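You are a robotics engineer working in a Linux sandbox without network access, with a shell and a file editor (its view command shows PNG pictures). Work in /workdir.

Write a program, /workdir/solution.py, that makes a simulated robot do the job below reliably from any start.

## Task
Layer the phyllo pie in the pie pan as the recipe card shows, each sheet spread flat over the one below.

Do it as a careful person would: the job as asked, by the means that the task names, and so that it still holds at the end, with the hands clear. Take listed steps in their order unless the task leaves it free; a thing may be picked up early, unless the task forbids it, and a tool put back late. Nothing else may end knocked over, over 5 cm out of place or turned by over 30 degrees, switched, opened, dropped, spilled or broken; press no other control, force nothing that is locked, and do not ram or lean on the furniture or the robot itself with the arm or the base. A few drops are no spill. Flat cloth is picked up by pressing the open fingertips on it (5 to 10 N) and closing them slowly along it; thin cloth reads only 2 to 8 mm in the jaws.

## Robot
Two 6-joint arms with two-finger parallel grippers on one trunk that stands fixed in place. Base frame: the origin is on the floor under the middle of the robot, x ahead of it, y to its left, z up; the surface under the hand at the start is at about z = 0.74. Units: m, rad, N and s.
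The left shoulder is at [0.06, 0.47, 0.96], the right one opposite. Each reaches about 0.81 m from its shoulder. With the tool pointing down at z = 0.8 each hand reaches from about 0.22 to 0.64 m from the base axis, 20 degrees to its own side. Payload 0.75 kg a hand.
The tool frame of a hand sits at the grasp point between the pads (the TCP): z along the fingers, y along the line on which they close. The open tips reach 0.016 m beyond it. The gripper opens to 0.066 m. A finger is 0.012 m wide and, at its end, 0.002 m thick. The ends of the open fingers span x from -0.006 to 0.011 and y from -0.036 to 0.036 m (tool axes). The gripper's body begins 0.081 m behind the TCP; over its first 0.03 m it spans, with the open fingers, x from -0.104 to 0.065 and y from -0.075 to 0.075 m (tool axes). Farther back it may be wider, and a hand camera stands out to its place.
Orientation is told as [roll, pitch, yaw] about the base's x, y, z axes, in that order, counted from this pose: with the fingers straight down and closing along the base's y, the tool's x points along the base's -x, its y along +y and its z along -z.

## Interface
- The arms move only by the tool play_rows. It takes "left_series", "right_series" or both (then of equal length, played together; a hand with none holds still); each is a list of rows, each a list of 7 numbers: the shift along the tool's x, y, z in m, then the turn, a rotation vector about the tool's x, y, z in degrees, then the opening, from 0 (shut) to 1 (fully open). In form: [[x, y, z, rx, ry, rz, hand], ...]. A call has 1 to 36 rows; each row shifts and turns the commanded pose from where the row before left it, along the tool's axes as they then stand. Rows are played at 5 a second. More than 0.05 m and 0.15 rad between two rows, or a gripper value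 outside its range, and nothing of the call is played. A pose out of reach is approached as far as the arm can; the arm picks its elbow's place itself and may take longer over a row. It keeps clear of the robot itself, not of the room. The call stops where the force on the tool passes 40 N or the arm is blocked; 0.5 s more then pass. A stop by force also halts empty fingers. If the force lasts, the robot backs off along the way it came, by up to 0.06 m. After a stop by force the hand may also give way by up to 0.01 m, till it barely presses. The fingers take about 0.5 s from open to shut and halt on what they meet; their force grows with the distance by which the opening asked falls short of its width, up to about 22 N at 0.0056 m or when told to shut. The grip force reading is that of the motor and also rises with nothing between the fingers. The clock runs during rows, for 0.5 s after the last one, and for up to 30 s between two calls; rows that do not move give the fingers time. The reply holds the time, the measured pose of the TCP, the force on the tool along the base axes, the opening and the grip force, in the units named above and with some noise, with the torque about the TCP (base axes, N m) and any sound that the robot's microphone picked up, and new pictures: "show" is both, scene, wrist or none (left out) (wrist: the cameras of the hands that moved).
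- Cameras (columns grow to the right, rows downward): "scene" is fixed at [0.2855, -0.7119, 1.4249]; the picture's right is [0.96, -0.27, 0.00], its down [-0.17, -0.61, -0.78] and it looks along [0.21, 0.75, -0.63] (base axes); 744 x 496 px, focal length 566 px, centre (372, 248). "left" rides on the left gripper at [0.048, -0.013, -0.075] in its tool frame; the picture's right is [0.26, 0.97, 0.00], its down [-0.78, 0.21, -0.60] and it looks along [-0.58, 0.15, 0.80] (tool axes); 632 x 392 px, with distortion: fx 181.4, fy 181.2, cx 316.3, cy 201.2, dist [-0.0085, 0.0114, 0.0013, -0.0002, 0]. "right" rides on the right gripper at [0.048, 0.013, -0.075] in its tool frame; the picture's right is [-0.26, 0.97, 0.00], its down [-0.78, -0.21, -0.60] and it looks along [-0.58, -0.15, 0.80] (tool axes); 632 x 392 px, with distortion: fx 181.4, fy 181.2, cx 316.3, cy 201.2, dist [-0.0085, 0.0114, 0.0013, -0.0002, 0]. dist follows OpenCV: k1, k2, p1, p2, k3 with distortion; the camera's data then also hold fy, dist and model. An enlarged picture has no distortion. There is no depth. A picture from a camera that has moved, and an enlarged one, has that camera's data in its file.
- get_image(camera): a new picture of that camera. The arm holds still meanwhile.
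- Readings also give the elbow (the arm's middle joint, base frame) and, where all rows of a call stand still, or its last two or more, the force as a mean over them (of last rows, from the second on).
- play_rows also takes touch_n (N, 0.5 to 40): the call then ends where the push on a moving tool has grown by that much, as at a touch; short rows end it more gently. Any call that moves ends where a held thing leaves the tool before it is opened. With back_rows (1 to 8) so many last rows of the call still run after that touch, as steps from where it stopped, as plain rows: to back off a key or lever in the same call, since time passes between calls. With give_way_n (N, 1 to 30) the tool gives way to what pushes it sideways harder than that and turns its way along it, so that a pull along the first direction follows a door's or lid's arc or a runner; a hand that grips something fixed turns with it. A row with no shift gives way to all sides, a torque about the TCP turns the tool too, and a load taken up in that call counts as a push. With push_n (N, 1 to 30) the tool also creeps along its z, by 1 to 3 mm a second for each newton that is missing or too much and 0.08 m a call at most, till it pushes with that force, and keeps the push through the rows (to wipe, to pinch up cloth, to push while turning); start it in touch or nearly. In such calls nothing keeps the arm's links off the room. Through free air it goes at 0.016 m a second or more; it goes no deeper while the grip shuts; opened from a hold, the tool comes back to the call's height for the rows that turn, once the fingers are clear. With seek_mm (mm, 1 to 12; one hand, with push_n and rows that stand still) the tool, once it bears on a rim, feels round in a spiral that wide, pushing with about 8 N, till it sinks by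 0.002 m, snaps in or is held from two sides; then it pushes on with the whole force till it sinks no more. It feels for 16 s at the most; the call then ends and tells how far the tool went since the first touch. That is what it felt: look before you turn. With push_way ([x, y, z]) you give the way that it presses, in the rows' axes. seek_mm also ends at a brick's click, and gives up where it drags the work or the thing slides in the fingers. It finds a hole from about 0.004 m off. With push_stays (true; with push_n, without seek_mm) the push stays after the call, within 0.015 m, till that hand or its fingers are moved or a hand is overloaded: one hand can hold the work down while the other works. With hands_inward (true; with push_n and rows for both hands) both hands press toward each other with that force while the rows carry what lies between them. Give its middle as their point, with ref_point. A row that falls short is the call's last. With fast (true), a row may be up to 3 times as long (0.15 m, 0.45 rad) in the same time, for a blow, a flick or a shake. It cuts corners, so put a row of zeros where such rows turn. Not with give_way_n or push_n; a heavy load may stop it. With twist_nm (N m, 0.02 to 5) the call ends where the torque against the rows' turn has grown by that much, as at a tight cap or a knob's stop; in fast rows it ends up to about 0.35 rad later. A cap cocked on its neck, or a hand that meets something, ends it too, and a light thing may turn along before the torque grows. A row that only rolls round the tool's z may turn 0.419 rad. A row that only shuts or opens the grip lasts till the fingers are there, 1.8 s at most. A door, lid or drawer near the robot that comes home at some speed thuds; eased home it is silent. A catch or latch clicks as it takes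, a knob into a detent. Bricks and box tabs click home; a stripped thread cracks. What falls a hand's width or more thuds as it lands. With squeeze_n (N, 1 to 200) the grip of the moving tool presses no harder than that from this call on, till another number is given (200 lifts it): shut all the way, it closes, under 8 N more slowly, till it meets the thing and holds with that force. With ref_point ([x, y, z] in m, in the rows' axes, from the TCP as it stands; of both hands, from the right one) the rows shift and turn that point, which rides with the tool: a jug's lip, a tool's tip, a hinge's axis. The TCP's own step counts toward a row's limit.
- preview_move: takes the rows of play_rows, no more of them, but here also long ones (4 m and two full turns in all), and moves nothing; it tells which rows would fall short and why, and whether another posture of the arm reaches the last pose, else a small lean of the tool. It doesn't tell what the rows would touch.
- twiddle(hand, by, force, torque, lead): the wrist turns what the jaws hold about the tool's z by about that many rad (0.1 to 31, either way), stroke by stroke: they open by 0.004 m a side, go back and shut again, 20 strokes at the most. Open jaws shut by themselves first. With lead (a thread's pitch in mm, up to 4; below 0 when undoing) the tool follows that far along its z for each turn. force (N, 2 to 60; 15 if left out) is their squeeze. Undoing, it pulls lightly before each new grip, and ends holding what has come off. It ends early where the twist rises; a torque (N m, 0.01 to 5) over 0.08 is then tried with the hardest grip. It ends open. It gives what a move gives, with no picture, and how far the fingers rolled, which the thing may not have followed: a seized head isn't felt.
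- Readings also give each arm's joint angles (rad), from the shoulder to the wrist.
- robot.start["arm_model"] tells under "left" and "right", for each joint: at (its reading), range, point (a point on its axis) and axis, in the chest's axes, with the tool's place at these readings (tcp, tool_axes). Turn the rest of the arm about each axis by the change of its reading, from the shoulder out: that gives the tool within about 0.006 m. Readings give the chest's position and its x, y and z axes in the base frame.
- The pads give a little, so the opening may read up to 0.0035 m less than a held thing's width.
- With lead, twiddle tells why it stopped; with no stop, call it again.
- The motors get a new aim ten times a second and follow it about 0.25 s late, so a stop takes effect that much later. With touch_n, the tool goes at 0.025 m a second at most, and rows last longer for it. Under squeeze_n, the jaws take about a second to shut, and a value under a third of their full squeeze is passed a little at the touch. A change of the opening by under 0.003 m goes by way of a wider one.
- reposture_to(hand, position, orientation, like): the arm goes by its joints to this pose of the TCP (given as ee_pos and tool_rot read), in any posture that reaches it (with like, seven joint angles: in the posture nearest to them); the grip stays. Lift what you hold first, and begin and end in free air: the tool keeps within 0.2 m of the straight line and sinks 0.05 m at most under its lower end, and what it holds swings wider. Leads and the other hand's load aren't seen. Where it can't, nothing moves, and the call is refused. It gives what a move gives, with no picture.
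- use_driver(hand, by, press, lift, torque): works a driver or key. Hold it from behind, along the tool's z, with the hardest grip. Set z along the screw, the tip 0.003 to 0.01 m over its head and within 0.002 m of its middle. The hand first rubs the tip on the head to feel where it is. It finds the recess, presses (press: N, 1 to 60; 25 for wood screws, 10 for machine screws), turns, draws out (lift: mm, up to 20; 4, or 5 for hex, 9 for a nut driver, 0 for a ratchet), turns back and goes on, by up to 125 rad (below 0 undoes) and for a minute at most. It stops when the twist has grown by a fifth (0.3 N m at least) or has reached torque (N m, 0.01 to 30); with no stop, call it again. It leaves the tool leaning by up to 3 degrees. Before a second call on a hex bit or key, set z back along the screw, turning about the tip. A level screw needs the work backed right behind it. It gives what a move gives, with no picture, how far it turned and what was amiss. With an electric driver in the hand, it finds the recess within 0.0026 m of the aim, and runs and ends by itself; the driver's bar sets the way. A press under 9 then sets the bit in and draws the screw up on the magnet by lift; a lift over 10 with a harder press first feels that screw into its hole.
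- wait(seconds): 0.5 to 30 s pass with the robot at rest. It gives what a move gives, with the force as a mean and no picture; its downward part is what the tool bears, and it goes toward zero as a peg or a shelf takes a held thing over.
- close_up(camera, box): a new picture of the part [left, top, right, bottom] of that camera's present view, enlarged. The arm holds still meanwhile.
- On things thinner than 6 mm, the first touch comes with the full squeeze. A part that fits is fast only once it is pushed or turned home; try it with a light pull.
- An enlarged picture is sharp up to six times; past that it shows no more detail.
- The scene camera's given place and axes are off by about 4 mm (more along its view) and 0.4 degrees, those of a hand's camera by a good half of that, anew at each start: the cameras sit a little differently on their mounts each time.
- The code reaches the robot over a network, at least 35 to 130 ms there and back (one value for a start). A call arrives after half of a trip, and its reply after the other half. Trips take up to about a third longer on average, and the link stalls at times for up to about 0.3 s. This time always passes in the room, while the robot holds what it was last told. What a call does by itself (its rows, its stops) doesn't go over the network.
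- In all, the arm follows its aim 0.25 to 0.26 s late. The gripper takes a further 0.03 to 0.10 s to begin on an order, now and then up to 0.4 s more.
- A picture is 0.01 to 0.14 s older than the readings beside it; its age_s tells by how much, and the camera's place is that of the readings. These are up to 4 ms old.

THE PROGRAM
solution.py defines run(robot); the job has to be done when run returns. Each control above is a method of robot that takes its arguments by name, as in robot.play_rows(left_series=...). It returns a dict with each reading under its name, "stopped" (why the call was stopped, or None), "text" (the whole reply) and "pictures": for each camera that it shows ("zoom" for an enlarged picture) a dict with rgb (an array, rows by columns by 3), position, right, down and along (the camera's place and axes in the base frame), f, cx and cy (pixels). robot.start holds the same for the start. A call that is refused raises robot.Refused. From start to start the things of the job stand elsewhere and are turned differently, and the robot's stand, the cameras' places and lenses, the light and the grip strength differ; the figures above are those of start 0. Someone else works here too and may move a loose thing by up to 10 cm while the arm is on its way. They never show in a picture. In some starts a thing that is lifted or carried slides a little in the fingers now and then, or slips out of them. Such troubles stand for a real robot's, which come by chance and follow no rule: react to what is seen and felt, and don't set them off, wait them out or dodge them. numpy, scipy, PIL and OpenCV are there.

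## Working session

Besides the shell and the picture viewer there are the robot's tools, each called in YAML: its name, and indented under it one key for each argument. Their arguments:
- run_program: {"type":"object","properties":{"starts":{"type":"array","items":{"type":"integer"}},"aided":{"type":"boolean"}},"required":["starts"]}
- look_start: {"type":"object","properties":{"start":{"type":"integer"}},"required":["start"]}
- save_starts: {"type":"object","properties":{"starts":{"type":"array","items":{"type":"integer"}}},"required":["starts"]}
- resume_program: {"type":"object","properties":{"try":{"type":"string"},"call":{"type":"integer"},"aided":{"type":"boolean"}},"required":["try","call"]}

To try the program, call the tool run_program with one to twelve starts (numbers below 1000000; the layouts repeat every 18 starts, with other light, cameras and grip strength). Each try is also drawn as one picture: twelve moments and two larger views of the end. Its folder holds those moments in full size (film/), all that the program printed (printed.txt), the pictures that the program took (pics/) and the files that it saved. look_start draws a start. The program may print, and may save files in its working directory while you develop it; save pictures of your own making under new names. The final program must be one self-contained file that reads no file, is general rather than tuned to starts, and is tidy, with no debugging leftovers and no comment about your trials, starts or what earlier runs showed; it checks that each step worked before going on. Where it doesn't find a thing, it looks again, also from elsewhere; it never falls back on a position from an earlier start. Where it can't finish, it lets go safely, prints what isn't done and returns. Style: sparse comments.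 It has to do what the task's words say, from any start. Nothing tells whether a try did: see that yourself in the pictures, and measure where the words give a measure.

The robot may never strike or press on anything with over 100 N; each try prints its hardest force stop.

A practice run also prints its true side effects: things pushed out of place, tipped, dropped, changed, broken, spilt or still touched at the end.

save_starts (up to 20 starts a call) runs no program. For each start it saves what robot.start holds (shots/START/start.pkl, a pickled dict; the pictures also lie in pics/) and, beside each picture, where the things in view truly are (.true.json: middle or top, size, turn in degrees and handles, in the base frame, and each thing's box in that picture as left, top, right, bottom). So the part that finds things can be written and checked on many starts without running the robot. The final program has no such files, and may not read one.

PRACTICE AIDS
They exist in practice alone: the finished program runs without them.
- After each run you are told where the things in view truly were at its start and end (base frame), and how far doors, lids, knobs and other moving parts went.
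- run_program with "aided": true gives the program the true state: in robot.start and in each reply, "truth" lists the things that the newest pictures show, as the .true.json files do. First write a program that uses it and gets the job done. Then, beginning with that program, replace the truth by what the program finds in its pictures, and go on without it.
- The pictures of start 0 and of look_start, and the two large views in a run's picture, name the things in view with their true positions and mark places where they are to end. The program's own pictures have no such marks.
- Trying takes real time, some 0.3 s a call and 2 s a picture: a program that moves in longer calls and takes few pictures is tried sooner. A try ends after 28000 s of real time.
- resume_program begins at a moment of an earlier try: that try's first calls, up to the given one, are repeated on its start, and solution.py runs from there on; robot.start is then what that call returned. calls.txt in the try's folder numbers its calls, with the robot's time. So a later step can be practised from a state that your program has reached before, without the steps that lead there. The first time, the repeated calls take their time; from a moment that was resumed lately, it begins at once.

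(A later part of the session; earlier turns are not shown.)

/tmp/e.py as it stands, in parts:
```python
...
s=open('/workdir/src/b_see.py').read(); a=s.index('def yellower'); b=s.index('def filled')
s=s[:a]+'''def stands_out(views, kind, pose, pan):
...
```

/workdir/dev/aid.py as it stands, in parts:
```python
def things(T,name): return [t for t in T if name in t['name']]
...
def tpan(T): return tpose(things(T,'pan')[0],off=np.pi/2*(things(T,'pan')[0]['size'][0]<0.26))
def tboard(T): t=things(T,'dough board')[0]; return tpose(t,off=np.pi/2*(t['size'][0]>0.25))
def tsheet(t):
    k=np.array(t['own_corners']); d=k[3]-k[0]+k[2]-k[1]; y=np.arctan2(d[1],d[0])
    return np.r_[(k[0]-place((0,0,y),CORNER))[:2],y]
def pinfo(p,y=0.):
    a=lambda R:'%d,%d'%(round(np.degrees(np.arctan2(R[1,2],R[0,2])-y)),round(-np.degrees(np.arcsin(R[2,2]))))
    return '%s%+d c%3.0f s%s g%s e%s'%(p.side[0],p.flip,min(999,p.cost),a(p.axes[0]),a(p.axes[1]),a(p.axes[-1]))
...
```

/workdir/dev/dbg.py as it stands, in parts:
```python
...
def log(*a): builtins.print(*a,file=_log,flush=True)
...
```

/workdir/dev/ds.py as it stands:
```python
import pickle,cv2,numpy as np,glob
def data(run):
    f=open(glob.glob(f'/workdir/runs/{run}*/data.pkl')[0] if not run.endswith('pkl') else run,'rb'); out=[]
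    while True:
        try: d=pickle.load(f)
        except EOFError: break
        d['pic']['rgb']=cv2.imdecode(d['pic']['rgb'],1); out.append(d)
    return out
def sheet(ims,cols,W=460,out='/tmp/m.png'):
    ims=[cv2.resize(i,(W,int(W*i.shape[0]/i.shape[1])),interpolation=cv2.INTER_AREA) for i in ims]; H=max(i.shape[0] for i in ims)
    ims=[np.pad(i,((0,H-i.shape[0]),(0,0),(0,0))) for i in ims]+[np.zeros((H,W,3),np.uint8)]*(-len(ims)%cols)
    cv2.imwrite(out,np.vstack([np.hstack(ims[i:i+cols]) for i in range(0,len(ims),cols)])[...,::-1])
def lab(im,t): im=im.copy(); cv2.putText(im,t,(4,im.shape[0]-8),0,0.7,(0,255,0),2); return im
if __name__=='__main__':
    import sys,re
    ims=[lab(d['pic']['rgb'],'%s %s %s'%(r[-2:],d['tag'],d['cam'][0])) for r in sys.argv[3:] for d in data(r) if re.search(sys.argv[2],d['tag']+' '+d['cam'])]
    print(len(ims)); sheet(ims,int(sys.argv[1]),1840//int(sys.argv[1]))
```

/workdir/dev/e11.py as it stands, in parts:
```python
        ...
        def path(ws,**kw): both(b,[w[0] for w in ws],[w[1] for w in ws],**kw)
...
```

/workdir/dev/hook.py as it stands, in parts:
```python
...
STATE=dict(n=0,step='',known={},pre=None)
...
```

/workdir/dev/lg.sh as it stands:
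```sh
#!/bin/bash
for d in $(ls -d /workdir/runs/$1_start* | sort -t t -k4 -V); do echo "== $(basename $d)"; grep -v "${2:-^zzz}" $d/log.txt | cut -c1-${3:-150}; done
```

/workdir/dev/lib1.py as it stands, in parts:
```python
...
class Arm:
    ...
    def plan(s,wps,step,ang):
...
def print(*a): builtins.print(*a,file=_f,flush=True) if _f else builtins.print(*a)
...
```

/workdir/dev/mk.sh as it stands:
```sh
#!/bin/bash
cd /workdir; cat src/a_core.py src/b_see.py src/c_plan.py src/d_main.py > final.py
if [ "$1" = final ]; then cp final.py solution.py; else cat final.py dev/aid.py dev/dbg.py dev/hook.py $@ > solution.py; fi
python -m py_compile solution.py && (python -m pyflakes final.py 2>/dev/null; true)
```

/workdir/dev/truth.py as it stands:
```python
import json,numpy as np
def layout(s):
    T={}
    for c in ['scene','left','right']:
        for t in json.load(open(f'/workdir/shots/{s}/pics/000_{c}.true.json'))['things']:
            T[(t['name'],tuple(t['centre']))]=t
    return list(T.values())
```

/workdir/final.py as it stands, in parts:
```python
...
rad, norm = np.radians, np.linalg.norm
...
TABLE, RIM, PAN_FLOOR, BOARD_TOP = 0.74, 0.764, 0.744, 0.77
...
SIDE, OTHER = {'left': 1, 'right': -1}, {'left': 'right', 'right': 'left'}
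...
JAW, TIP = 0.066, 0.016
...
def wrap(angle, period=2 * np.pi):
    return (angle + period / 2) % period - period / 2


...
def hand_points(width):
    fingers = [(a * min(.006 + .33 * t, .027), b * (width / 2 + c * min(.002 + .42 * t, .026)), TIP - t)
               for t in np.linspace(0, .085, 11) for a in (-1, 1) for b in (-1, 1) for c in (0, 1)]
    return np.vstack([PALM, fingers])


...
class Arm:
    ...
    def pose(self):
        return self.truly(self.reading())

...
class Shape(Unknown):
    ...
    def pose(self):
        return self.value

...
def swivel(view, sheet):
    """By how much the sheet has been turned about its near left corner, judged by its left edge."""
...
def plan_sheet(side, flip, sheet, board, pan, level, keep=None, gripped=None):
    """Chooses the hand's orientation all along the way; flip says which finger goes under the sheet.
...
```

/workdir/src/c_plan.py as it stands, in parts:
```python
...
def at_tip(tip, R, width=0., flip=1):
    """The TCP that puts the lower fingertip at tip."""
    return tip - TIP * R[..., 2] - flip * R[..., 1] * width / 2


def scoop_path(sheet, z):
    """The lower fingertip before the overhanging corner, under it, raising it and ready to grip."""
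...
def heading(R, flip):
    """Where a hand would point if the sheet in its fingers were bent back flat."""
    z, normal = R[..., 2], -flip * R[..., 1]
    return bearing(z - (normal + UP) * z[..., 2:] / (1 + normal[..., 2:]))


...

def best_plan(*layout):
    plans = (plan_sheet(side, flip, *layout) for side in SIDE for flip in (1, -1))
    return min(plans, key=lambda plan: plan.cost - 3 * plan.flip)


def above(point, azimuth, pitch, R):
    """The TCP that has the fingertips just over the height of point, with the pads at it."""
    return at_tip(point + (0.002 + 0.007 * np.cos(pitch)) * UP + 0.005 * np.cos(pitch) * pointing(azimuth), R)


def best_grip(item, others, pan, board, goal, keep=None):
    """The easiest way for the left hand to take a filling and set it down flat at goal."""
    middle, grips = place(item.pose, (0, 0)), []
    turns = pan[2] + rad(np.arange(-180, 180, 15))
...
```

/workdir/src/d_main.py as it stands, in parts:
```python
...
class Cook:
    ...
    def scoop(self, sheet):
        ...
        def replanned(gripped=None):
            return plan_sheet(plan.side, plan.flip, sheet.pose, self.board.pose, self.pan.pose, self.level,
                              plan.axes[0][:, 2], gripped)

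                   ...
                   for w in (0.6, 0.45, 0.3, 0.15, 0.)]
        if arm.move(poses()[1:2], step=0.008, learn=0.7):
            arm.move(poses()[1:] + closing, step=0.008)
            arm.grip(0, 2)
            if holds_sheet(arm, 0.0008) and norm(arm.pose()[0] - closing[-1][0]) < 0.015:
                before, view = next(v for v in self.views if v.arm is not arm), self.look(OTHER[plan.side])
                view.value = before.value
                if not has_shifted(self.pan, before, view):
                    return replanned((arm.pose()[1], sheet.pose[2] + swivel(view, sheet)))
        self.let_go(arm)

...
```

```bash
cd /workdir; dev/mk.sh final; md5sum solution.py; dev/lg.sh 076 '^room' 140
```

```text
26e3e587d1de264cb9eead84223f972c  solution.py
== 076_start239
   turn 47 swivel -10.5 wide -10.5 q 0.44 used 0.0
sheet r+1 c214 s-83,50 g-34,73 e-34,51 sw-10 w1.5-1.3 => open 1.00 short -10 mid -5,-16 yaw -8 z [20  4 24  0] f1.00
   turn 47 swivel -9.0 wide -9.0 q 0.23 used 0.0
sheet r+1 c 81 s-82,54 g-35,73 e-34,51 sw-9 w1.5-1.3 => open 1.00 short -6 mid 14,-1 yaw 5 z [19  0 14  0] f1.16
   turn 50 swivel 0.0 wide -7.0 q 0.10 used 0.0
sheet r+1 c 69 s-82,54 g-29,73 e-28,45 sw0 w1.5-1.5 => open 1.00 short -3 mid 10,-6 yaw 7 z [16  6  9  1] f1.18
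The pie is layered.
end t 143 1.00 12,0 5 | 1.00 -11,-9 -4 | 1.00 10,-6 7
== 076_start249
   turn 11 swivel -10.5 wide -10.5 q 0.49 used -10.5
sheet l+1 c 18 s-82,54 g-82,46 e-82,40 sw-10 w1.3-1.3 => open 1.00 short -1 mid 10,8 yaw 3 z [14  0  0  0] f1.07
   turn 75 swivel -0.5 wide -0.5 q 0.51 used 0.0
sheet r+1 c124 s-74,54 g20,58 e8,45 sw0 w1.2-1.2 => open 1.00 short -3 mid 1,7 yaw 3 z [14  0  0  0] f1.08
   turn 58 swivel 2.0 wide 2.0 q 0.50 used 0.0
sheet r+1 c133 s-58,58 g14,51 e8,45 sw2 w1.6-1.6 => open 1.00 short -6 mid 0,-3 yaw -1 z [27  1  0  1] f1.15
The pie is layered.
end t 136 1.00 -1,7 4 | 1.00 3,13 2 | 1.00 0,-3 -1
== 076_start257
   turn 14 swivel -8.0 wide -8.0 q 0.28 used -8.0
sheet l+1 c 17 s-87,38 g-82,41 e-76,40 sw-8 w1.4-1.4 => open 1.00 short -5 mid 15,1 yaw 1 z [18  0  0  0] f1.09
   turn 50 swivel -13.5 wide -13.5 q 0.35 used 0.0
sheet r+1 c 69 s-82,58 g-29,73 e-28,51 sw-14 w1.3-1.4 => open 1.00 short -7 mid -5,-10 yaw -6 z [19  0 15  1] f1.18
   turn 54 swivel -11.5 wide -11.5 q 0.41 used 0.0
sheet r+1 c 28 s-78,58 g-10,73 e-22,45 sw-12 w1.2-1.2 => open 1.00 short -3 mid 6,9 yaw 4 z [23  1  0  5] f1.21
The pie is layered.
end t 135 1.00 9,1 1 | 1.00 -7,-9 -6 | 1.00 6,9 4
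== 076_start259
   turn 1 swivel -1.0 wide -1.0 q 0.52 used -1.0
sheet l+1 c 23 s-74,38 g-82,41 e-94,40 sw-1 w1.3-1.3 => open 1.00 short -8 mid -6,-13 yaw -5 z [20  0 18  0] f1.05
   turn 44 swivel -0.5 wide -0.5 q 0.51 used 0.0
sheet r+1 c 60 s-54,46 g-4,40 e-4,65 sw0 w1.8-1.8 => open 1.00 short 0 mid -5,3 yaw 0 z [12  1  0  0] f1.16
   turn 4 swivel 0.0 wide 0.0 q 0.51 used 0.0
sheet r+1 c 39 s-10,50 g2,40 e2,58 sw0 w1.4-1.4 => open 1.00 short -3 mid 0,6 yaw 3 z [17  1  0  0] f1.20
The pie is layered.
end t 140 1.00 -8,4 1 | 1.00 -19,-11 1 | 1.00 0,6 3
== 076_start267
   turn 15 swivel -1.5 wide -1.5 q 0.51 used -1.5
sheet l+1 c 50 s-86,54 g-82,45 e-94,40 sw-2 w1.2-1.2 => open 1.00 short 0 mid 3,7 yaw 3 z [6 0 0 0] f1.08
   turn 79 swivel -0.5 wide -0.5 q 0.57 used 0.0
sheet r+1 c254 s-78,50 g20,58 e8,51 sw0 w1.7-1.7 => open 1.00 short 0 mid -2,2 yaw 5 z [7 0 0 0] f1.14
   MSG 72 16close  right hand out of reach, approached as far as the arm can: row 20 (row 20: the arm would meet the robot's body; short by 
   turn 58 swivel 0.5 wide 0.5 q 0.56 used 0.0
sheet r+1 c126 s-58,58 g14,51 e8,45 sw0 w1.5-1.3 => open 1.00 short -4 mid 0,7 yaw 2 z [25  1  0  0] f1.18
The pie is layered.
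end t 137 1.00 -2,2 5 | 1.00 0,7 2
== 076_start275
   turn 49 swivel 11.0 wide 11.0 q 0.52 used 0.0
sheet r+1 c208 s-79,54 g-23,73 e-28,45 sw11 w1.4-1.3 => open 1.00 short -2 mid 11,-4 yaw 0 z [4 0 0 0] f1.04
   turn 58 swivel 2.5 wide 2.5 q 0.20 used 0.0
sheet r+1 c 28 s-82,54 g-10,73 e-28,45 sw2 w1.5-1.5 => open 1.00 short -1 mid -1,-7 yaw -4 z [14  0  0  1] f1.10
   turn 56 swivel 1.0 wide 1.0 q 0.56 used 0.0
sheet r+1 c153 s-78,50 g-5,73 e-22,40 sw1 w1.5-1.3 => open 1.00 short -2 mid 3,-3 yaw -1 z [18  1  1  0] f1.12
The pie is layered.
end t 132 1.00 -1,-7 -4 | 1.00 8,-4 0 | 1.00 3,-3 -1
== 076_start293
   turn 47 swivel 0.5 wide 0.5 q 0.28 used 0.0
sheet r+1 c228 s-83,46 g-33,73 e-34,51 sw0 w1.5-1.5 => open 1.00 short -26 mid -7,-19 yaw -10 z [30 18 24  3] f0.99
   turn 47 swivel -2.5 wide -2.5 q 0.40 used 0.0
sheet r+1 c 83 s-82,58 g-35,73 e-34,51 sw-2 w1.5-1.8 => open 1.00 short -15 mid 6,-1 yaw 1 z [42  2  0  0] f1.15
   turn 49 swivel -8.0 wide -8.0 q 0.19 used 0.0
sheet r+1 c 66 s-82,54 g-29,73 e-34,51 sw-8 w1.5-1.1 => open 1.00 short -3 mid 7,-11 yaw -1 z [21  2  0  0] f1.17
The pie is layered.
end t 136 1.00 1,2 1 | 1.00 -13,-10 -3 | 1.00 7,-11 -1
== 076_start311
   turn 15 swivel -5.5 wide -5.5 q 0.50 used -5.5
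sheet l+1 c 15 s-87,34 g-82,41 e-76,40 sw-6 w1.2-1.2 => open 1.00 short -1 mid 10,-10 yaw -2 z [0 0 0 0] f1.06
   turn 50 swivel -4.5 wide -4.5 q 0.41 used 0.0
sheet r+1 c 67 s-82,58 g-28,73 e-34,51 sw-4 w1.2-1.1 => open 1.00 short -8 mid 0,-6 yaw -6 z [23  0  0  1] f1.12
   turn 51 swivel -1.0 wide -1.0 q 0.45 used 0.0
sheet r+1 c130 s-78,58 g-17,73 e-28,45 sw-1 w1.5-1.1 => open 1.00 short -4 mid 7,0 yaw 3 z [25  1  0  0] f1.18
The pie is layered.
end t 132 1.00 9,-12 -1 | 1.00 7,0 3 | 1.00 -2,-6 -4
== 076_start329
   turn 47 swivel -2.0 wide -2.0 q 0.58 used 0.0
sheet r+1 c233 s-83,46 g-34,73 e-34,51 sw-2 w1.6-1.0 => open 1.00 short -4 mid 9,-5 yaw 0 z [17  0  0  0] f1.05
sheet MISSED
  OUTLOOK 1
   turn 45 swivel -2.0 wide -2.0 q 0.42 used 0.0
sheet r+1 c 74 s-78,58 g-29,73 e-28,51 sw-2 w1.6-1.6 => open 1.00 short -13 mid 7,-23 yaw -4 z [24  1 25  0] f1.12
   turn 51 swivel 5.0 wide 5.0 q 0.54 used 0.0
sheet r+1 c 31 s-78,58 g-16,73 e-28,45 sw5 w1.5-1.4 => open 1.00 short -8 mid 11,10 yaw 7 z [26  1 13 21] f1.22
The pie is layered.
end t 169 1.00 6,-3 2 | 1.00 1,-17 -1 | 1.00 11,10 7
== 076_start745673
   turn 19 swivel -3.5 wide -3.5 q 0.49 used -3.5
sheet l+1 c 22 s-87,34 g-76,40 e-76,40 sw-4 w1.5-1.7 => open 1.00 short -1 mid 7,-3 yaw 1 z [14  0  0  0] f1.03
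   turn 48 swivel 6.5 wide 6.5 q 0.53 used 0.0
sheet r+1 c156 s-78,58 g-23,73 e-28,45 sw6 w1.3-1.3 => open 1.00 short -1 mid 8,4 yaw 6 z [17  1  0  1] f1.08
   turn 52 swivel 9.0 wide 9.0 q 0.49 used 0.0
sheet r+1 c 58 s-82,54 g-23,73 e-28,45 sw9 w1.4-1.4 => open 1.00 short -3 mid 7,4 yaw 3 z [20  1  1  0] f1.08
The pie is layered.
end t 135 1.00 7,-3 2 | 1.00 7,4 3
```

```bash
cd /workdir; cat > dev/p31.py <<'E'
exec(open('/workdir/dev/off.py').read())
dg=np.degrees; rng=np.random.default_rng(int(sys.argv[1]))
T=layout(5); pan,board=tpan(T),tboard(T); S=sorted([tsheet(t) for t in things(T,'sheet') if 'own_corners' in t],key=lambda p:-p[1])
for i in range(7):
    e=rng.normal(size=3)*(0.006,0.005,0.01)
    P=[plan_sheet(sd,1,S[0]+e,board+e,pan+e*(1,0.5,1),PAN_FLOOR) for sd in SIDE]
    print((e[:2]*1e3).round(),[pinfo(p,S[0][2]) for p in P],flush=True)
E
(python3 dev/p31.py 1 > /tmp/a.txt & python3 dev/p31.py 2 > /tmp/b.txt; wait); cat /tmp/a.txt /tmp/b.txt; grep -h '^room' runs/076_start{239,275,293,329,257,311,745673}/log.txt
python3 - <<'E'
import cv2,numpy as np,glob,os,re
rows=[]
for d in ('runs/075_start238','runs/075_start241','runs/075_start523459'):
    calls=[l.split()[3] for l in open(d+'/calls.txt')]
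    pics=sorted(p for p in glob.glob(d+'/pics/*.png') if not os.path.basename(p).startswith('000'))
    pat=''.join({'reposture_to':'J','play_rows':'p','get_image':'i'}[c] for c in calls)
    ms=[m for m in re.finditer(r'Jpipip+J',pat)][3:]
    for m in ms:
        n=pat[:m.start()].count('i'); row=[]
        for k,p in enumerate((pics[n],pics[n+1],pics[n+2])):
            im=cv2.imread(p); im=im[0:250,100:500] if k<2 else im[20:220,170:490]
            im=cv2.resize(im,(272,170),interpolation=cv2.INTER_AREA); cv2.putText(im,d[-6:]+' '+os.path.basename(p)[:3]+' p%d'%(len(m.group())-6),(4,14),0,0.45,(0,0,255),1); row.append(im)
        rows.append(np.hstack(row))
while len(rows)%2: rows.append(np.zeros_like(rows[0]))
h=len(rows)//2
cv2.imwrite('dev/retry075.png',np.hstack([np.vstack(rows[:h]),np.vstack(rows[h:])]))
E
```

```text
[2. 4.] ['l+1 c 29 s-86,38 g-82,40 e-82,40', 'r+1 c 24 s-82,54 g-4,73 e-22,40']
[-8.  5.] ['l+1 c103 s-90,38 g-82,45 e-82,40', 'r+1 c 99 s-90,58 g38,73 e-4,40']
[-3.  3.] ['l+1 c107 s-90,34 g-82,40 e-82,40', 'r+1 c 30 s-86,54 g-28,73 e-28,45']
[2. 0.] ['l+1 c 30 s-86,34 g-82,40 e-82,40', 'r+1 c 24 s-86,50 g-4,73 e-22,40']
[-4. -1.] ['l+1 c111 s-90,34 g-82,40 e-82,40', 'r+1 c 29 s-86,50 g-28,73 e-28,45']
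[4. 0.] ['l+1 c 31 s-86,34 g-76,40 e-76,40', 'r+1 c 23 s-82,50 g-4,73 e-22,40']
[-5. -1.] ['l+1 c112 s-90,34 g-82,40 e-82,40', 'r+1 c 30 s-86,58 g-28,73 e-28,45']
[ 1. -3.] ['l+1 c 36 s-86,34 g-76,40 e-76,40', 'r+1 c 24 s-82,54 g-4,73 e-22,40']
[-15.   9.] ['l+1 c108 s-97,34 g-87,30 e-93,40', 'r+1 c138 s-97,58 g57,73 e3,40']
[-2.  4.] ['l+1 c107 s-90,34 g-82,40 e-82,40', 'r+1 c 25 s-86,50 g-16,73 e-28,45']
[-3.  5.] ['l+1 c 90 s-86,46 g-82,45 e-82,40', 'r+1 c 28 s-86,50 g-22,73 e-28,45']
[-2. -4.] ['l+1 c119 s-90,30 g-82,35 e-82,40', 'r+1 c 24 s-86,50 g-16,73 e-28,40']
[-1.  3.] ['l+1 c 29 s-86,38 g-82,40 e-82,40', 'r+1 c 24 s-86,50 g-4,73 e-22,40']
[ 1. -4.] ['l+1 c 42 s-86,34 g-76,40 e-76,40', 'r+1 c 24 s-86,50 g-10,73 e-28,40']
room pan 7,-2,-2 board ? mat ?
room pan 11,-2,-2 board ? mat ?
room pan 9,-5,-2 board ? mat ?
room pan 8,-4,-2 board ? mat ?
room pan 9,3,-2 board ? mat ?
room pan 9,-3,-2 board ? mat ?
room pan 8,-4,-2 board ? mat ?
```

View /workdir/dev/retry075.png

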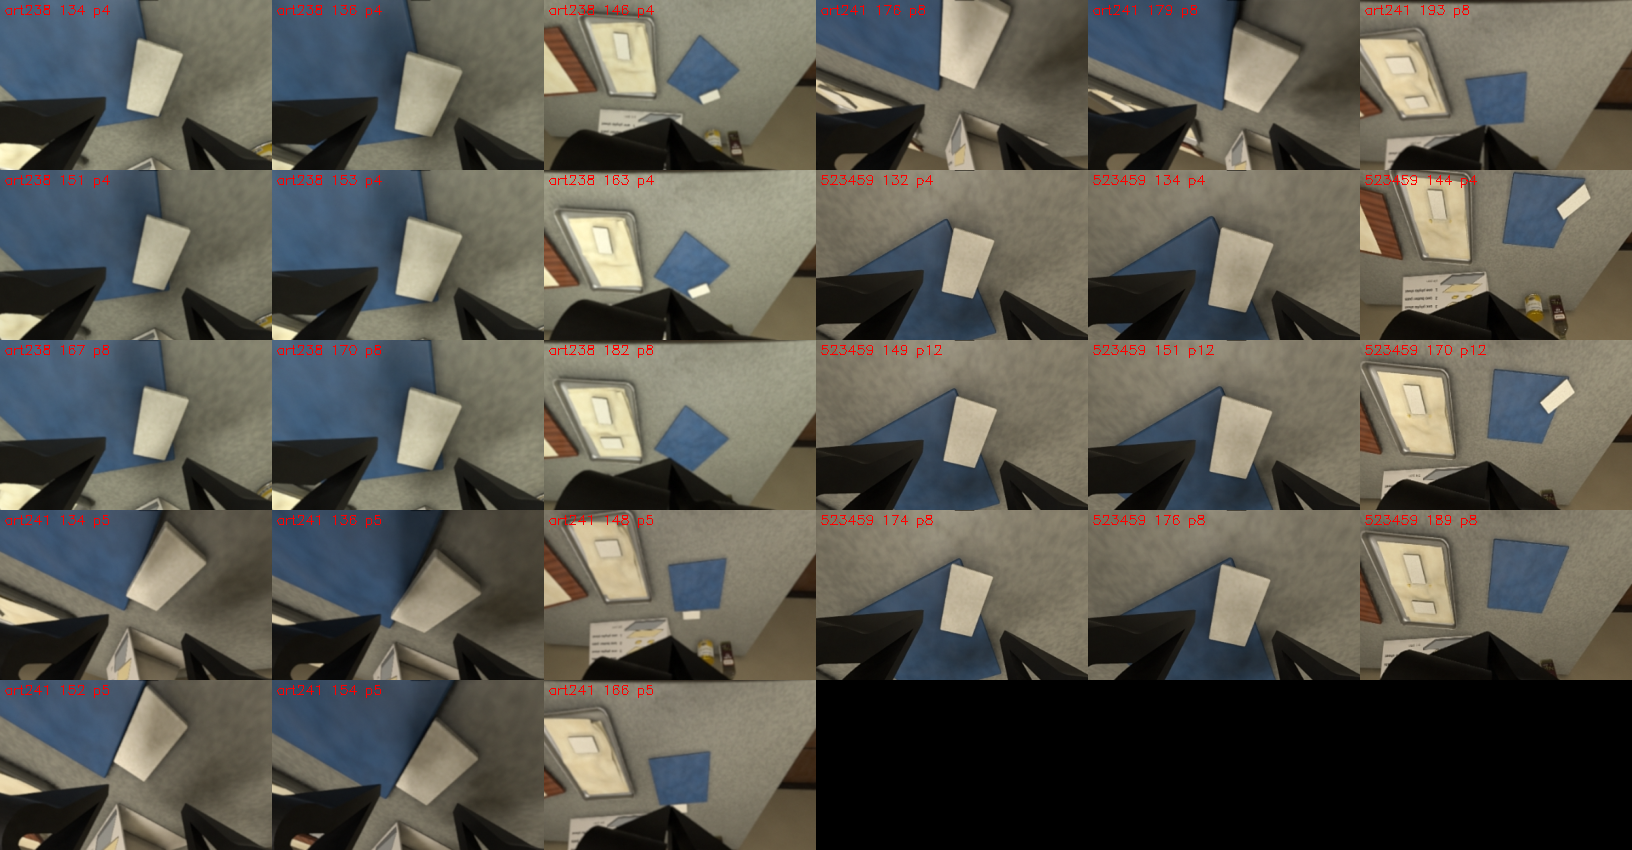

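```bash
cd /workdir; python3 - <<'E'
p='src/c_plan.py'; s=open(p).read()
old='''def best_plan(*layout):
    plans = (plan_sheet(side, flip, *layout) for side in SIDE for flip in (1, -1))
    return min(plans, key=lambda plan: plan.cost - 3 * plan.flip)
'''
new='''def best_plan(*layout):
    """The easiest plan; a very steep grip is avoided, as it steers the sheet poorly."""
    def rank(plan):
        steepness = np.degrees(np.arcsin(-plan.axes[1][2, 2]))
        return plan.cost - 3 * plan.flip + 7 * max(steepness - 60, 0)

    return min((plan_sheet(side, flip, *layout) for side in SIDE for flip in (1, -1)), key=rank)


def wrings(plan):
    """Whether the hand turns so far under the corner that the sheet is bent aside, to spring back when drawn."""
    return abs(wrap(heading(plan.axes[1], plan.flip) - heading(plan.axes[0], plan.flip))) > rad(35)
'''
assert old in s; open(p,'w').write(s.replace(old,new))
p='src/d_main.py'; s=open(p).read()
old='''                    return replanned((arm.pose()[1], sheet.pose[2] + swivel(view, sheet)))
'''
new='''                    return replanned((arm.pose()[1], sheet.pose[2] + (0 if wrings(plan) else swivel(view, sheet))))
'''
assert old in s; open(p,'w').write(s.replace(old,new))
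E
cat > dev/x2.py <<'E'


RECIPE=('sheet',)
STATE['sw']=99
_bp=best_plan
def best_plan(*a):
    p=_bp(*a); log('   first plan',pinfo(p,a[0][2])); return p
_ps=plan_sheet
def plan_sheet(*a):
    p=_ps(*a)
    if len(a)>6 and a[7] is None: log('   replan',pinfo(p,a[2][2]),'nearest x %.3f'%min((at_tip(t,R,w,p.flip)+hand_points(w)@R.T)[:,0].min() for t,R,w in ((scoop_path(a[2],p.axes[0][:,2])[0],p.axes[0],JAW),(scoop_path(a[2],p.axes[0][:,2])[1],p.axes[0],JAW),(p.tips[0],p.axes[1],0.04))))
    return p
_run2=run
def run(robot):
    _run2(robot)
    raise RuntimeError('experiment only')
E
dev/mk.sh dev/x2.py
```

```text
(no output)
```

run_program:
  starts: [239,275,293,329,347,365]
  aided: true

```text
start 239: the program crashed; ended at 46 s after 26 calls; force stops 0; side effects: none; picture: runs/077_start239/film.png
truly, at the start (base frame, m): half phyllo sheet middle [0.387, -0.363, 0.77], its own corners [[0.263, -0.279, 0.763], [0.27, -0.457, 0.763], [0.512, -0.447, 0.77], [0.504, -0.269, 0.77]], 100% lying open; half phyllo sheet middle [0.385, -0.328, 0.77], its own corners [[0.262, -0.244, 0.762], [0.269, -0.422, 0.763], [0.51, -0.412, 0.771], [0.503, -0.234, 0.77]], 100% lying open; half phyllo sheet middle [0.384, -0.293, 0.77], its own corners [[0.26, -0.209, 0.762], [0.267, -0.387, 0.764], [0.509, -0.377, 0.771], [0.501, -0.199, 0.77]], 100% lying open; butter pat middle [0.285, 0.137, 0.745], turned -105.0 degrees; butter pat middle [0.582, 0.34, 0.753], turned -33.0 degrees; feta slice middle [0.321, 0.291, 0.745], turned -64.0 degrees; feta slice middle [0.578, 0.145, 0.753], turned -166.0 degrees; pie pan middle [0.472, -0.051, 0.752], turned -90.0 degrees; dough board middle [0.405, -0.327, 0.755], turned -88.0 degrees; filling board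 middle [0.511, 0.243, 0.744], turned -91.0 degrees
truly, at the end (base frame, m): half phyllo sheet middle [0.387, -0.363, 0.77], its own corners [[0.263, -0.279, 0.763], [0.27, -0.457, 0.763], [0.512, -0.447, 0.77], [0.504, -0.269, 0.77]], 100% lying open; half phyllo sheet middle [0.385, -0.327, 0.77], its own corners [[0.262, -0.243, 0.762], [0.268, -0.421, 0.763], [0.51, -0.411, 0.771], [0.503, -0.233, 0.77]], 100% lying open; half phyllo sheet middle [0.482, -0.051, 0.745], its own corners [[0.359, 0.028, 0.761], [0.365, -0.146, 0.744], [0.608, -0.134, 0.744], [0.599, 0.044, 0.744]], 100% lying open; butter pat middle [0.285, 0.137, 0.745], turned -105.0 degrees; butter pat middle [0.582, 0.34, 0.753], turned -33.0 degrees; feta slice middle [0.321, 0.291, 0.745], turned -64.0 degrees; feta slice middle [0.578, 0.145, 0.753], turned -166.0 degrees; pie pan middle [0.472, -0.051, 0.752], turned -90.0 degrees
The pie is layered.
Traceback (most recent call last):
  File "solution.py", line 1373, in run
    raise RuntimeError('experiment only')
RuntimeError: experiment only

start 275: the program crashed; ended at 46 s after 26 calls; force stops 0; side effects: none; picture: runs/077_start275/film.png
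truly, at the start (base frame, m): half phyllo sheet middle [0.387, -0.363, 0.77], its own corners [[0.263, -0.279, 0.763], [0.27, -0.457, 0.763], [0.512, -0.447, 0.77], [0.504, -0.269, 0.77]], 100% lying open; half phyllo sheet middle [0.385, -0.328, 0.77], its own corners [[0.262, -0.245, 0.762], [0.269, -0.422, 0.763], [0.51, -0.412, 0.771], [0.503, -0.234, 0.77]], 100% lying open; half phyllo sheet middle [0.384, -0.293, 0.77], its own corners [[0.26, -0.21, 0.762], [0.267, -0.387, 0.764], [0.509, -0.377, 0.771], [0.501, -0.199, 0.77]], 100% lying open; butter pat middle [0.285, 0.137, 0.745], turned -105.0 degrees; butter pat middle [0.583, 0.34, 0.753], turned -33.0 degrees; feta slice middle [0.321, 0.291, 0.745], turned -64.0 degrees; feta slice middle [0.578, 0.145, 0.753], turned -166.0 degrees; pie pan middle [0.472, -0.052, 0.752], turned -90.0 degrees; dough board middle [0.405, -0.327, 0.755], turned -88.0 degrees; filling board middle [0.511, 0.243, 0.744], turned -91.0 degrees; recipe card middle [0.783, -0.02, 0.873], turned -85.0 degrees
truly, at the end (base frame, m): half phyllo sheet middle [0.386, -0.363, 0.77], its own corners [[0.263, -0.279, 0.762], [0.27, -0.457, 0.763], [0.511, -0.447, 0.77], [0.504, -0.269, 0.77]], 100% lying open; half phyllo sheet middle [0.385, -0.328, 0.77], its own corners [[0.261, -0.244, 0.762], [0.268, -0.422, 0.763], [0.51, -0.412, 0.771], [0.503, -0.234, 0.77]], 100% lying open; half phyllo sheet middle [0.481, -0.05, 0.745], its own corners [[0.356, 0.03, 0.754], [0.365, -0.146, 0.744], [0.608, -0.131, 0.744], [0.597, 0.046, 0.744]], 100% lying open; butter pat middle [0.285, 0.137, 0.745], turned -105.0 degrees; butter pat middle [0.583, 0.34, 0.753], turned -33.0 degrees; feta slice middle [0.321, 0.291, 0.745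], turned -64.0 degrees; feta slice middle [0.578, 0.145, 0.753], turned -166.0 degrees; pie pan middle [0.472, -0.052, 0.752], turned -90.0 degrees
The pie is layered.
Traceback (most recent call last):
  File "solution.py", line 1373, in run
    raise RuntimeError('experiment only')
RuntimeError: experiment only

start 293: the program crashed; ended at 44 s after 26 calls; force stops 0; side effects: none; picture: runs/077_start293/film.png
truly, at the start (base frame, m): half phyllo sheet middle [0.387, -0.363, 0.77], its own corners [[0.263, -0.279, 0.763], [0.27, -0.457, 0.763], [0.512, -0.447, 0.77], [0.504, -0.269, 0.77]], 100% lying open; half phyllo sheet middle [0.385, -0.328, 0.77], its own corners [[0.262, -0.244, 0.762], [0.269, -0.422, 0.763], [0.51, -0.412, 0.771], [0.503, -0.234, 0.77]], 100% lying open; half phyllo sheet middle [0.384, -0.293, 0.77], its own corners [[0.26, -0.209, 0.762], [0.267, -0.387, 0.764], [0.509, -0.377, 0.771], [0.501, -0.199, 0.77]], 100% lying open; butter pat middle [0.285, 0.137, 0.745], turned -105.0 degrees; butter pat middle [0.582, 0.34, 0.753], turned -33.0 degrees; feta slice middle [0.321, 0.291, 0.745], turned -64.0 degrees; feta slice middle [0.578, 0.145, 0.753], turned -166.0 degrees; pie pan middle [0.472, -0.051, 0.752], turned -90.0 degrees; filling board middle [0.511, 0.243, 0.744], turned -91.0 degrees; dough board middle [0.405, -0.327, 0.755], turned -88.0 degrees
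truly, at the end (base frame, m): half phyllo sheet middle [0.387, -0.363, 0.77], its own corners [[0.263, -0.279, 0.764], [0.27, -0.457, 0.764], [0.512, -0.447, 0.77], [0.505, -0.269, 0.77]], 100% lying open; half phyllo sheet middle [0.387, -0.329, 0.77], its own corners [[0.262, -0.245, 0.765], [0.27, -0.423, 0.765], [0.512, -0.413, 0.77], [0.504, -0.235, 0.77]], 100% lying open; half phyllo sheet middle [0.485, -0.062, 0.745], its own corners [[0.367, 0.029, 0.747], [0.36, -0.147, 0.744], [0.603, -0.156, 0.744], [0.609, 0.022, 0.744]], 100% lying open; butter pat middle [0.285, 0.137, 0.745], turned -105.0 degrees; butter pat middle [0.582, 0.34, 0.753], turned -33.0 degrees; feta slice middle [0.321, 0.291, 0.745], turned -64.0 degrees; feta slice middle [0.578, 0.145, 0.753], turned -166.0 degrees; pie pan middle [0.472, -0.051, 0.752], turned -90.0 degrees
The pie is layered.
Traceback (most recent call last):
  File "solution.py", line 1373, in run
    raise RuntimeError('experiment only')
RuntimeError: experiment only

start 329: the program crashed; ended at 47 s after 26 calls; force stops 0; side effects: none; picture: runs/077_start329/film.png
truly, at the start (base frame, m): half phyllo sheet middle [0.387, -0.363, 0.77], its own corners [[0.263, -0.279, 0.763], [0.27, -0.457, 0.763], [0.512, -0.447, 0.77], [0.504, -0.269, 0.77]], 100% lying open; half phyllo sheet middle [0.385, -0.328, 0.77], its own corners [[0.262, -0.245, 0.762], [0.269, -0.422, 0.763], [0.51, -0.412, 0.771], [0.503, -0.234, 0.77]], 100% lying open; half phyllo sheet middle [0.384, -0.293, 0.77], its own corners [[0.26, -0.21, 0.762], [0.267, -0.387, 0.764], [0.509, -0.377, 0.771], [0.501, -0.199, 0.77]], 100% lying open; butter pat middle [0.285, 0.137, 0.745], turned -105.0 degrees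; butter pat middle [0.583, 0.34, 0.753], turned -33.0 degrees; feta slice middle [0.321, 0.291, 0.745], turned -64.0 degrees; feta slice middle [0.578, 0.145, 0.753], turned -166.0 degrees; pie pan middle [0.472, -0.052, 0.752], turned -90.0 degrees; dough board middle [0.405, -0.327, 0.755], turned -88.0 degrees; filling board middle [0.511, 0.243, 0.744], turned -91.0 degrees
truly, at the end (base frame, m): half phyllo sheet middle [0.387, -0.363, 0.77], its own corners [[0.263, -0.279, 0.765], [0.27, -0.456, 0.764], [0.512, -0.447, 0.77], [0.505, -0.269, 0.77]], 100% lying open; half phyllo sheet middle [0.387, -0.325, 0.77], its own corners [[0.262, -0.241, 0.766], [0.27, -0.419, 0.766], [0.513, -0.408, 0.77], [0.504, -0.23, 0.77]], 100% lying open; half phyllo sheet middle [0.48, -0.061, 0.745], its own corners [[0.366, 0.03, 0.762], [0.354, -0.144, 0.744], [0.597, -0.155, 0.744], [0.605, 0.023, 0.744]], 100% lying open; butter pat middle [0.285, 0.137, 0.745], turned -105.0 degrees; butter pat middle [0.583, 0.34, 0.753], turned -33.0 degrees; feta slice middle [0.321, 0.291, 0.745], turned -64.0 degrees; feta slice middle [0.578, 0.145, 0.753], turned -166.0 degrees; pie pan middle [0.472, -0.052, 0.752], turned -90.0 degrees
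The pie is layered.
Traceback (most recent call last):
  File "solution.py", line 1373, in run
    raise RuntimeError('experiment only')
RuntimeError: experiment only

start 347: the program crashed; ended at 48 s after 26 calls; force stops 0; side effects: none; picture: runs/077_start347/film.png
truly, at the start (base frame, m): half phyllo sheet middle [0.387, -0.363, 0.77], its own corners [[0.263, -0.279, 0.763], [0.27, -0.457, 0.763], [0.512, -0.447, 0.77], [0.504, -0.269, 0.77]], 100% lying open; half phyllo sheet middle [0.385, -0.328, 0.77], its own corners [[0.262, -0.245, 0.762], [0.269, -0.422, 0.763], [0.51, -0.412, 0.771], [0.503, -0.234, 0.77]], 100% lying open; half phyllo sheet middle [0.384, -0.293, 0.77], its own corners [[0.26, -0.21, 0.762], [0.267, -0.387, 0.764], [0.509, -0.377, 0.771], [0.501, -0.199, 0.77]], 100% lying open; butter pat middle [0.285, 0.137, 0.745], turned -105.0 degrees; butter pat middle [0.583, 0.34, 0.753], turned -33.0 degrees; feta slice middle [0.321, 0.291, 0.745], turned -64.0 degrees; feta slice middle [0.578, 0.145, 0.753], turned -166.0 degrees; pie pan middle [0.472, -0.052, 0.752], turned -90.0 degrees; dough board middle [0.405, -0.327, 0.755], turned -88.0 degrees; filling board middle [0.511, 0.243, 0.744], turned -91.0 degrees
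truly, at the end (base frame, m): half phyllo sheet middle [0.386, -0.363, 0.77], its own corners [[0.263, -0.279, 0.763], [0.27, -0.457, 0.763], [0.511, -0.447, 0.77], [0.504, -0.269, 0.77]], 100% lying open; half phyllo sheet middle [0.385, -0.328, 0.77], its own corners [[0.262, -0.243, 0.763], [0.268, -0.421, 0.763], [0.51, -0.412, 0.771], [0.504, -0.235, 0.77]], 100% lying open; half phyllo sheet middle [0.476, -0.059, 0.744], its own corners [[0.358, 0.034, 0.744], [0.351, -0.144, 0.744], [0.594, -0.152, 0.744], [0.6, 0.026, 0.744]], 100% lying open; butter pat middle [0.285, 0.137, 0.745], turned -105.0 degrees; butter pat middle [0.583, 0.34, 0.753], turned -33.0 degrees; feta slice middle [0.321, 0.291, 0.745], turned -64.0 degrees; feta slice middle [0.578, 0.145, 0.753], turned -166.0 degrees; pie pan middle [0.472, -0.052, 0.752], turned -90.0 degrees
The pie is layered.
Traceback (most recent call last):
  File "solution.py", line 1373, in run
    raise RuntimeError('experiment only')
RuntimeError: experiment only

start 365: the program crashed; ended at 45 s after 26 calls; force stops 0; side effects: none; picture: runs/077_start365/film.png
truly, at the start (base frame, m): half phyllo sheet middle [0.387, -0.363, 0.77], its own corners [[0.263, -0.279, 0.763], [0.27, -0.457, 0.763], [0.512, -0.447, 0.77], [0.504, -0.269, 0.77]], 100% lying open; half phyllo sheet middle [0.385, -0.328, 0.77], its own corners [[0.262, -0.245, 0.762], [0.269, -0.422, 0.763], [0.51, -0.412, 0.771], [0.503, -0.234, 0.77]], 100% lying open; half phyllo sheet middle [0.384, -0.293, 0.77], its own corners [[0.26, -0.21, 0.762], [0.267, -0.387, 0.764], [0.509, -0.377, 0.771], [0.501, -0.199, 0.77]], 100% lying open; butter pat middle [0.285, 0.137, 0.745], turned -105.0 degrees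; butter pat middle [0.583, 0.34, 0.753], turned -33.0 degrees; feta slice middle [0.321, 0.291, 0.745], turned -64.0 degrees; feta slice middle [0.578, 0.145, 0.753], turned -166.0 degrees; pie pan middle [0.472, -0.052, 0.752], turned -90.0 degrees; dough board middle [0.405, -0.327, 0.755], turned -88.0 degrees; filling board middle [0.511, 0.243, 0.744], turned -91.0 degrees
truly, at the end (base frame, m): half phyllo sheet middle [0.387, -0.363, 0.77], its own corners [[0.263, -0.279, 0.764], [0.27, -0.457, 0.763], [0.511, -0.447, 0.77], [0.505, -0.269, 0.77]], 100% lying open; half phyllo sheet middle [0.386, -0.327, 0.77], its own corners [[0.262, -0.242, 0.765], [0.268, -0.42, 0.764], [0.51, -0.412, 0.771], [0.504, -0.234, 0.77]], 100% lying open; half phyllo sheet middle [0.471, -0.06, 0.744], its own corners [[0.354, 0.033, 0.744], [0.346, -0.143, 0.744], [0.588, -0.154, 0.744], [0.597, 0.024, 0.744]], 100% lying open; butter pat middle [0.285, 0.137, 0.745], turned -105.0 degrees; butter pat middle [0.583, 0.34, 0.753], turned -33.0 degrees; feta slice middle [0.321, 0.291, 0.745], turned -64.0 degrees; feta slice middle [0.578, 0.145, 0.753], turned -166.0 degrees; pie pan middle [0.472, -0.052, 0.752], turned -90.0 degrees
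The pie is layered.
Traceback (most recent call last):
  File "solution.py", line 1373, in run
    raise RuntimeError('experiment only')
RuntimeError: experiment only
```

```bash
cd /workdir; dev/mk.sh final; md5sum solution.py; dev/lg.sh 077 '^The' 190
```

```text
ecc3554effbb4184a57de738ff7080c7  solution.py
== 077_start239
room pan 7,-2,-2 board ? mat ?
   first plan l+1 c 54 s-86,34 g-76,45 e-76,40
   replan l+1 c 17 s-87,34 g-82,40 e-82,40 nearest x 0.196
   replan l+1 c 17 s-87,34 g-82,40 e-82,40 nearest x 0.196
sheet l+1 c 18 s-87,34 g-82,41 e-82,40 sw-3 w1.1-1.1 => open 1.00 short -3 mid 11,-1 yaw 3 z [17  0  0  0] f1.02
end t 46 1.00 11,-1 3 | 1.00 -85,-312 2 | 1.00 -86,-276 2
== 077_start275
room pan 12,-1,-2 board ? mat ?
   first plan l+1 c 25 s-82,38 g-76,40 e-76,40
   replan l+1 c 28 s-83,38 g-76,40 e-76,40 nearest x 0.193
   replan l+1 c 27 s-83,38 g-76,40 e-76,40 nearest x 0.193
sheet l+1 c 27 s-83,38 g-76,41 e-76,40 sw-2 w1.6-1.6 => open 1.00 short -1 mid 10,2 yaw 4 z [10  0  0  0] f1.04
end t 46 1.00 10,2 4 | 1.00 -85,-311 2 | 1.00 -86,-276 2
== 077_start293
room pan 9,-5,-2 board ? mat ?
   first plan l+1 c 48 s-82,42 g-76,40 e-76,40
   replan l+1 c165 s-83,42 g-76,40 e-76,40 nearest x 0.192
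   replan l+1 c165 s-83,42 g-76,40 e-76,40 nearest x 0.192
sheet l+1 c167 s-83,42 g-76,41 e-76,40 sw-4 w1.4-1.4 => open 1.00 short -1 mid 13,-12 yaw -2 z [3 0 0 0] f1.04
end t 44 1.00 13,-12 -2 | 1.00 -84,-312 2 | 1.00 -85,-278 2
== 077_start329
room pan 8,-4,-2 board ? mat ?
   first plan l+1 c 55 s-86,34 g-76,40 e-76,40
   replan l+1 c 20 s-87,34 g-76,40 e-76,40 nearest x 0.193
   replan l+1 c 20 s-87,34 g-76,40 e-76,40 nearest x 0.193
sheet l+1 c 20 s-87,34 g-76,41 e-76,40 sw-1 w1.3-1.3 => open 1.00 short -3 mid 9,-10 yaw -2 z [18  0  0  0] f1.04
end t 47 1.00 9,-10 -2 | 1.00 -84,-311 2 | 1.00 -85,-272 3
== 077_start347
room pan 13,0,-2 board ? mat ?
   first plan l+1 c 18 s-86,34 g-76,45 e-76,40
   replan l+1 c 18 s-87,34 g-82,40 e-82,40 nearest x 0.201
   replan l+1 c 17 s-87,34 g-82,40 e-82,40 nearest x 0.201
sheet l+1 c 15 s-87,34 g-82,40 e-82,40 sw-1 w1.5-1.5 => open 1.00 short 0 mid 4,-7 yaw -2 z [0 0 0 0] f1.03
end t 48 1.00 4,-7 -2 | 1.00 -85,-311 2 | 1.00 -86,-276 2
== 077_start365
room pan 10,-2,-2 board ? mat ?
   first plan l+1 c 18 s-86,34 g-76,40 e-76,40
   replan l+1 c 19 s-87,34 g-82,40 e-82,40 nearest x 0.199
   replan l+1 c 18 s-87,34 g-82,40 e-82,40 nearest x 0.199
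sheet l+1 c 23 s-87,34 g-82,41 e-88,40 sw2 w1.3-1.3 => open 1.00 short -1 mid -1,-8 yaw -2 z [0 0 0 0] f1.09
end t 45 1.00 -1,-8 -2 | 1.00 -85,-311 2 | 1.00 -86,-275 2
```

```bash
cd /workdir; cp -r src dev/old/src_078; md5sum solution.py; awk 'length>120' solution.py | wc -l; diff <(cat dev/old/src_074/{a_core,b_see,c_plan,d_main}.py) solution.py
```

```text
ecc3554effbb4184a57de738ff7080c7  solution.py
0
875,876c875,885
<     plans = (plan_sheet(side, flip, *layout) for side in SIDE for flip in (1, -1))
<     return min(plans, key=lambda plan: plan.cost - 3 * plan.flip)
---
>     """The easiest plan; a very steep grip is avoided, as it steers the sheet poorly."""
>     def rank(plan):
>         steepness = np.degrees(np.arcsin(-plan.axes[1][2, 2]))
>         return plan.cost - 3 * plan.flip + 7 * max(steepness - 60, 0)
> 
>     return min((plan_sheet(side, flip, *layout) for side in SIDE for flip in (1, -1)), key=rank)
> 
> 
> def wrings(plan):
>     """Whether the hand turns so far under the corner that the sheet is bent aside, to spring back when drawn."""
>     return abs(wrap(heading(plan.axes[1], plan.flip) - heading(plan.axes[0], plan.flip))) > rad(35)
1031c1040
<                     return replanned((arm.pose()[1], sheet.pose[2] + swivel(view, sheet)))
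---
>                     return replanned((arm.pose()[1], sheet.pose[2] + (0 if wrings(plan) else swivel(view, sheet))))
```

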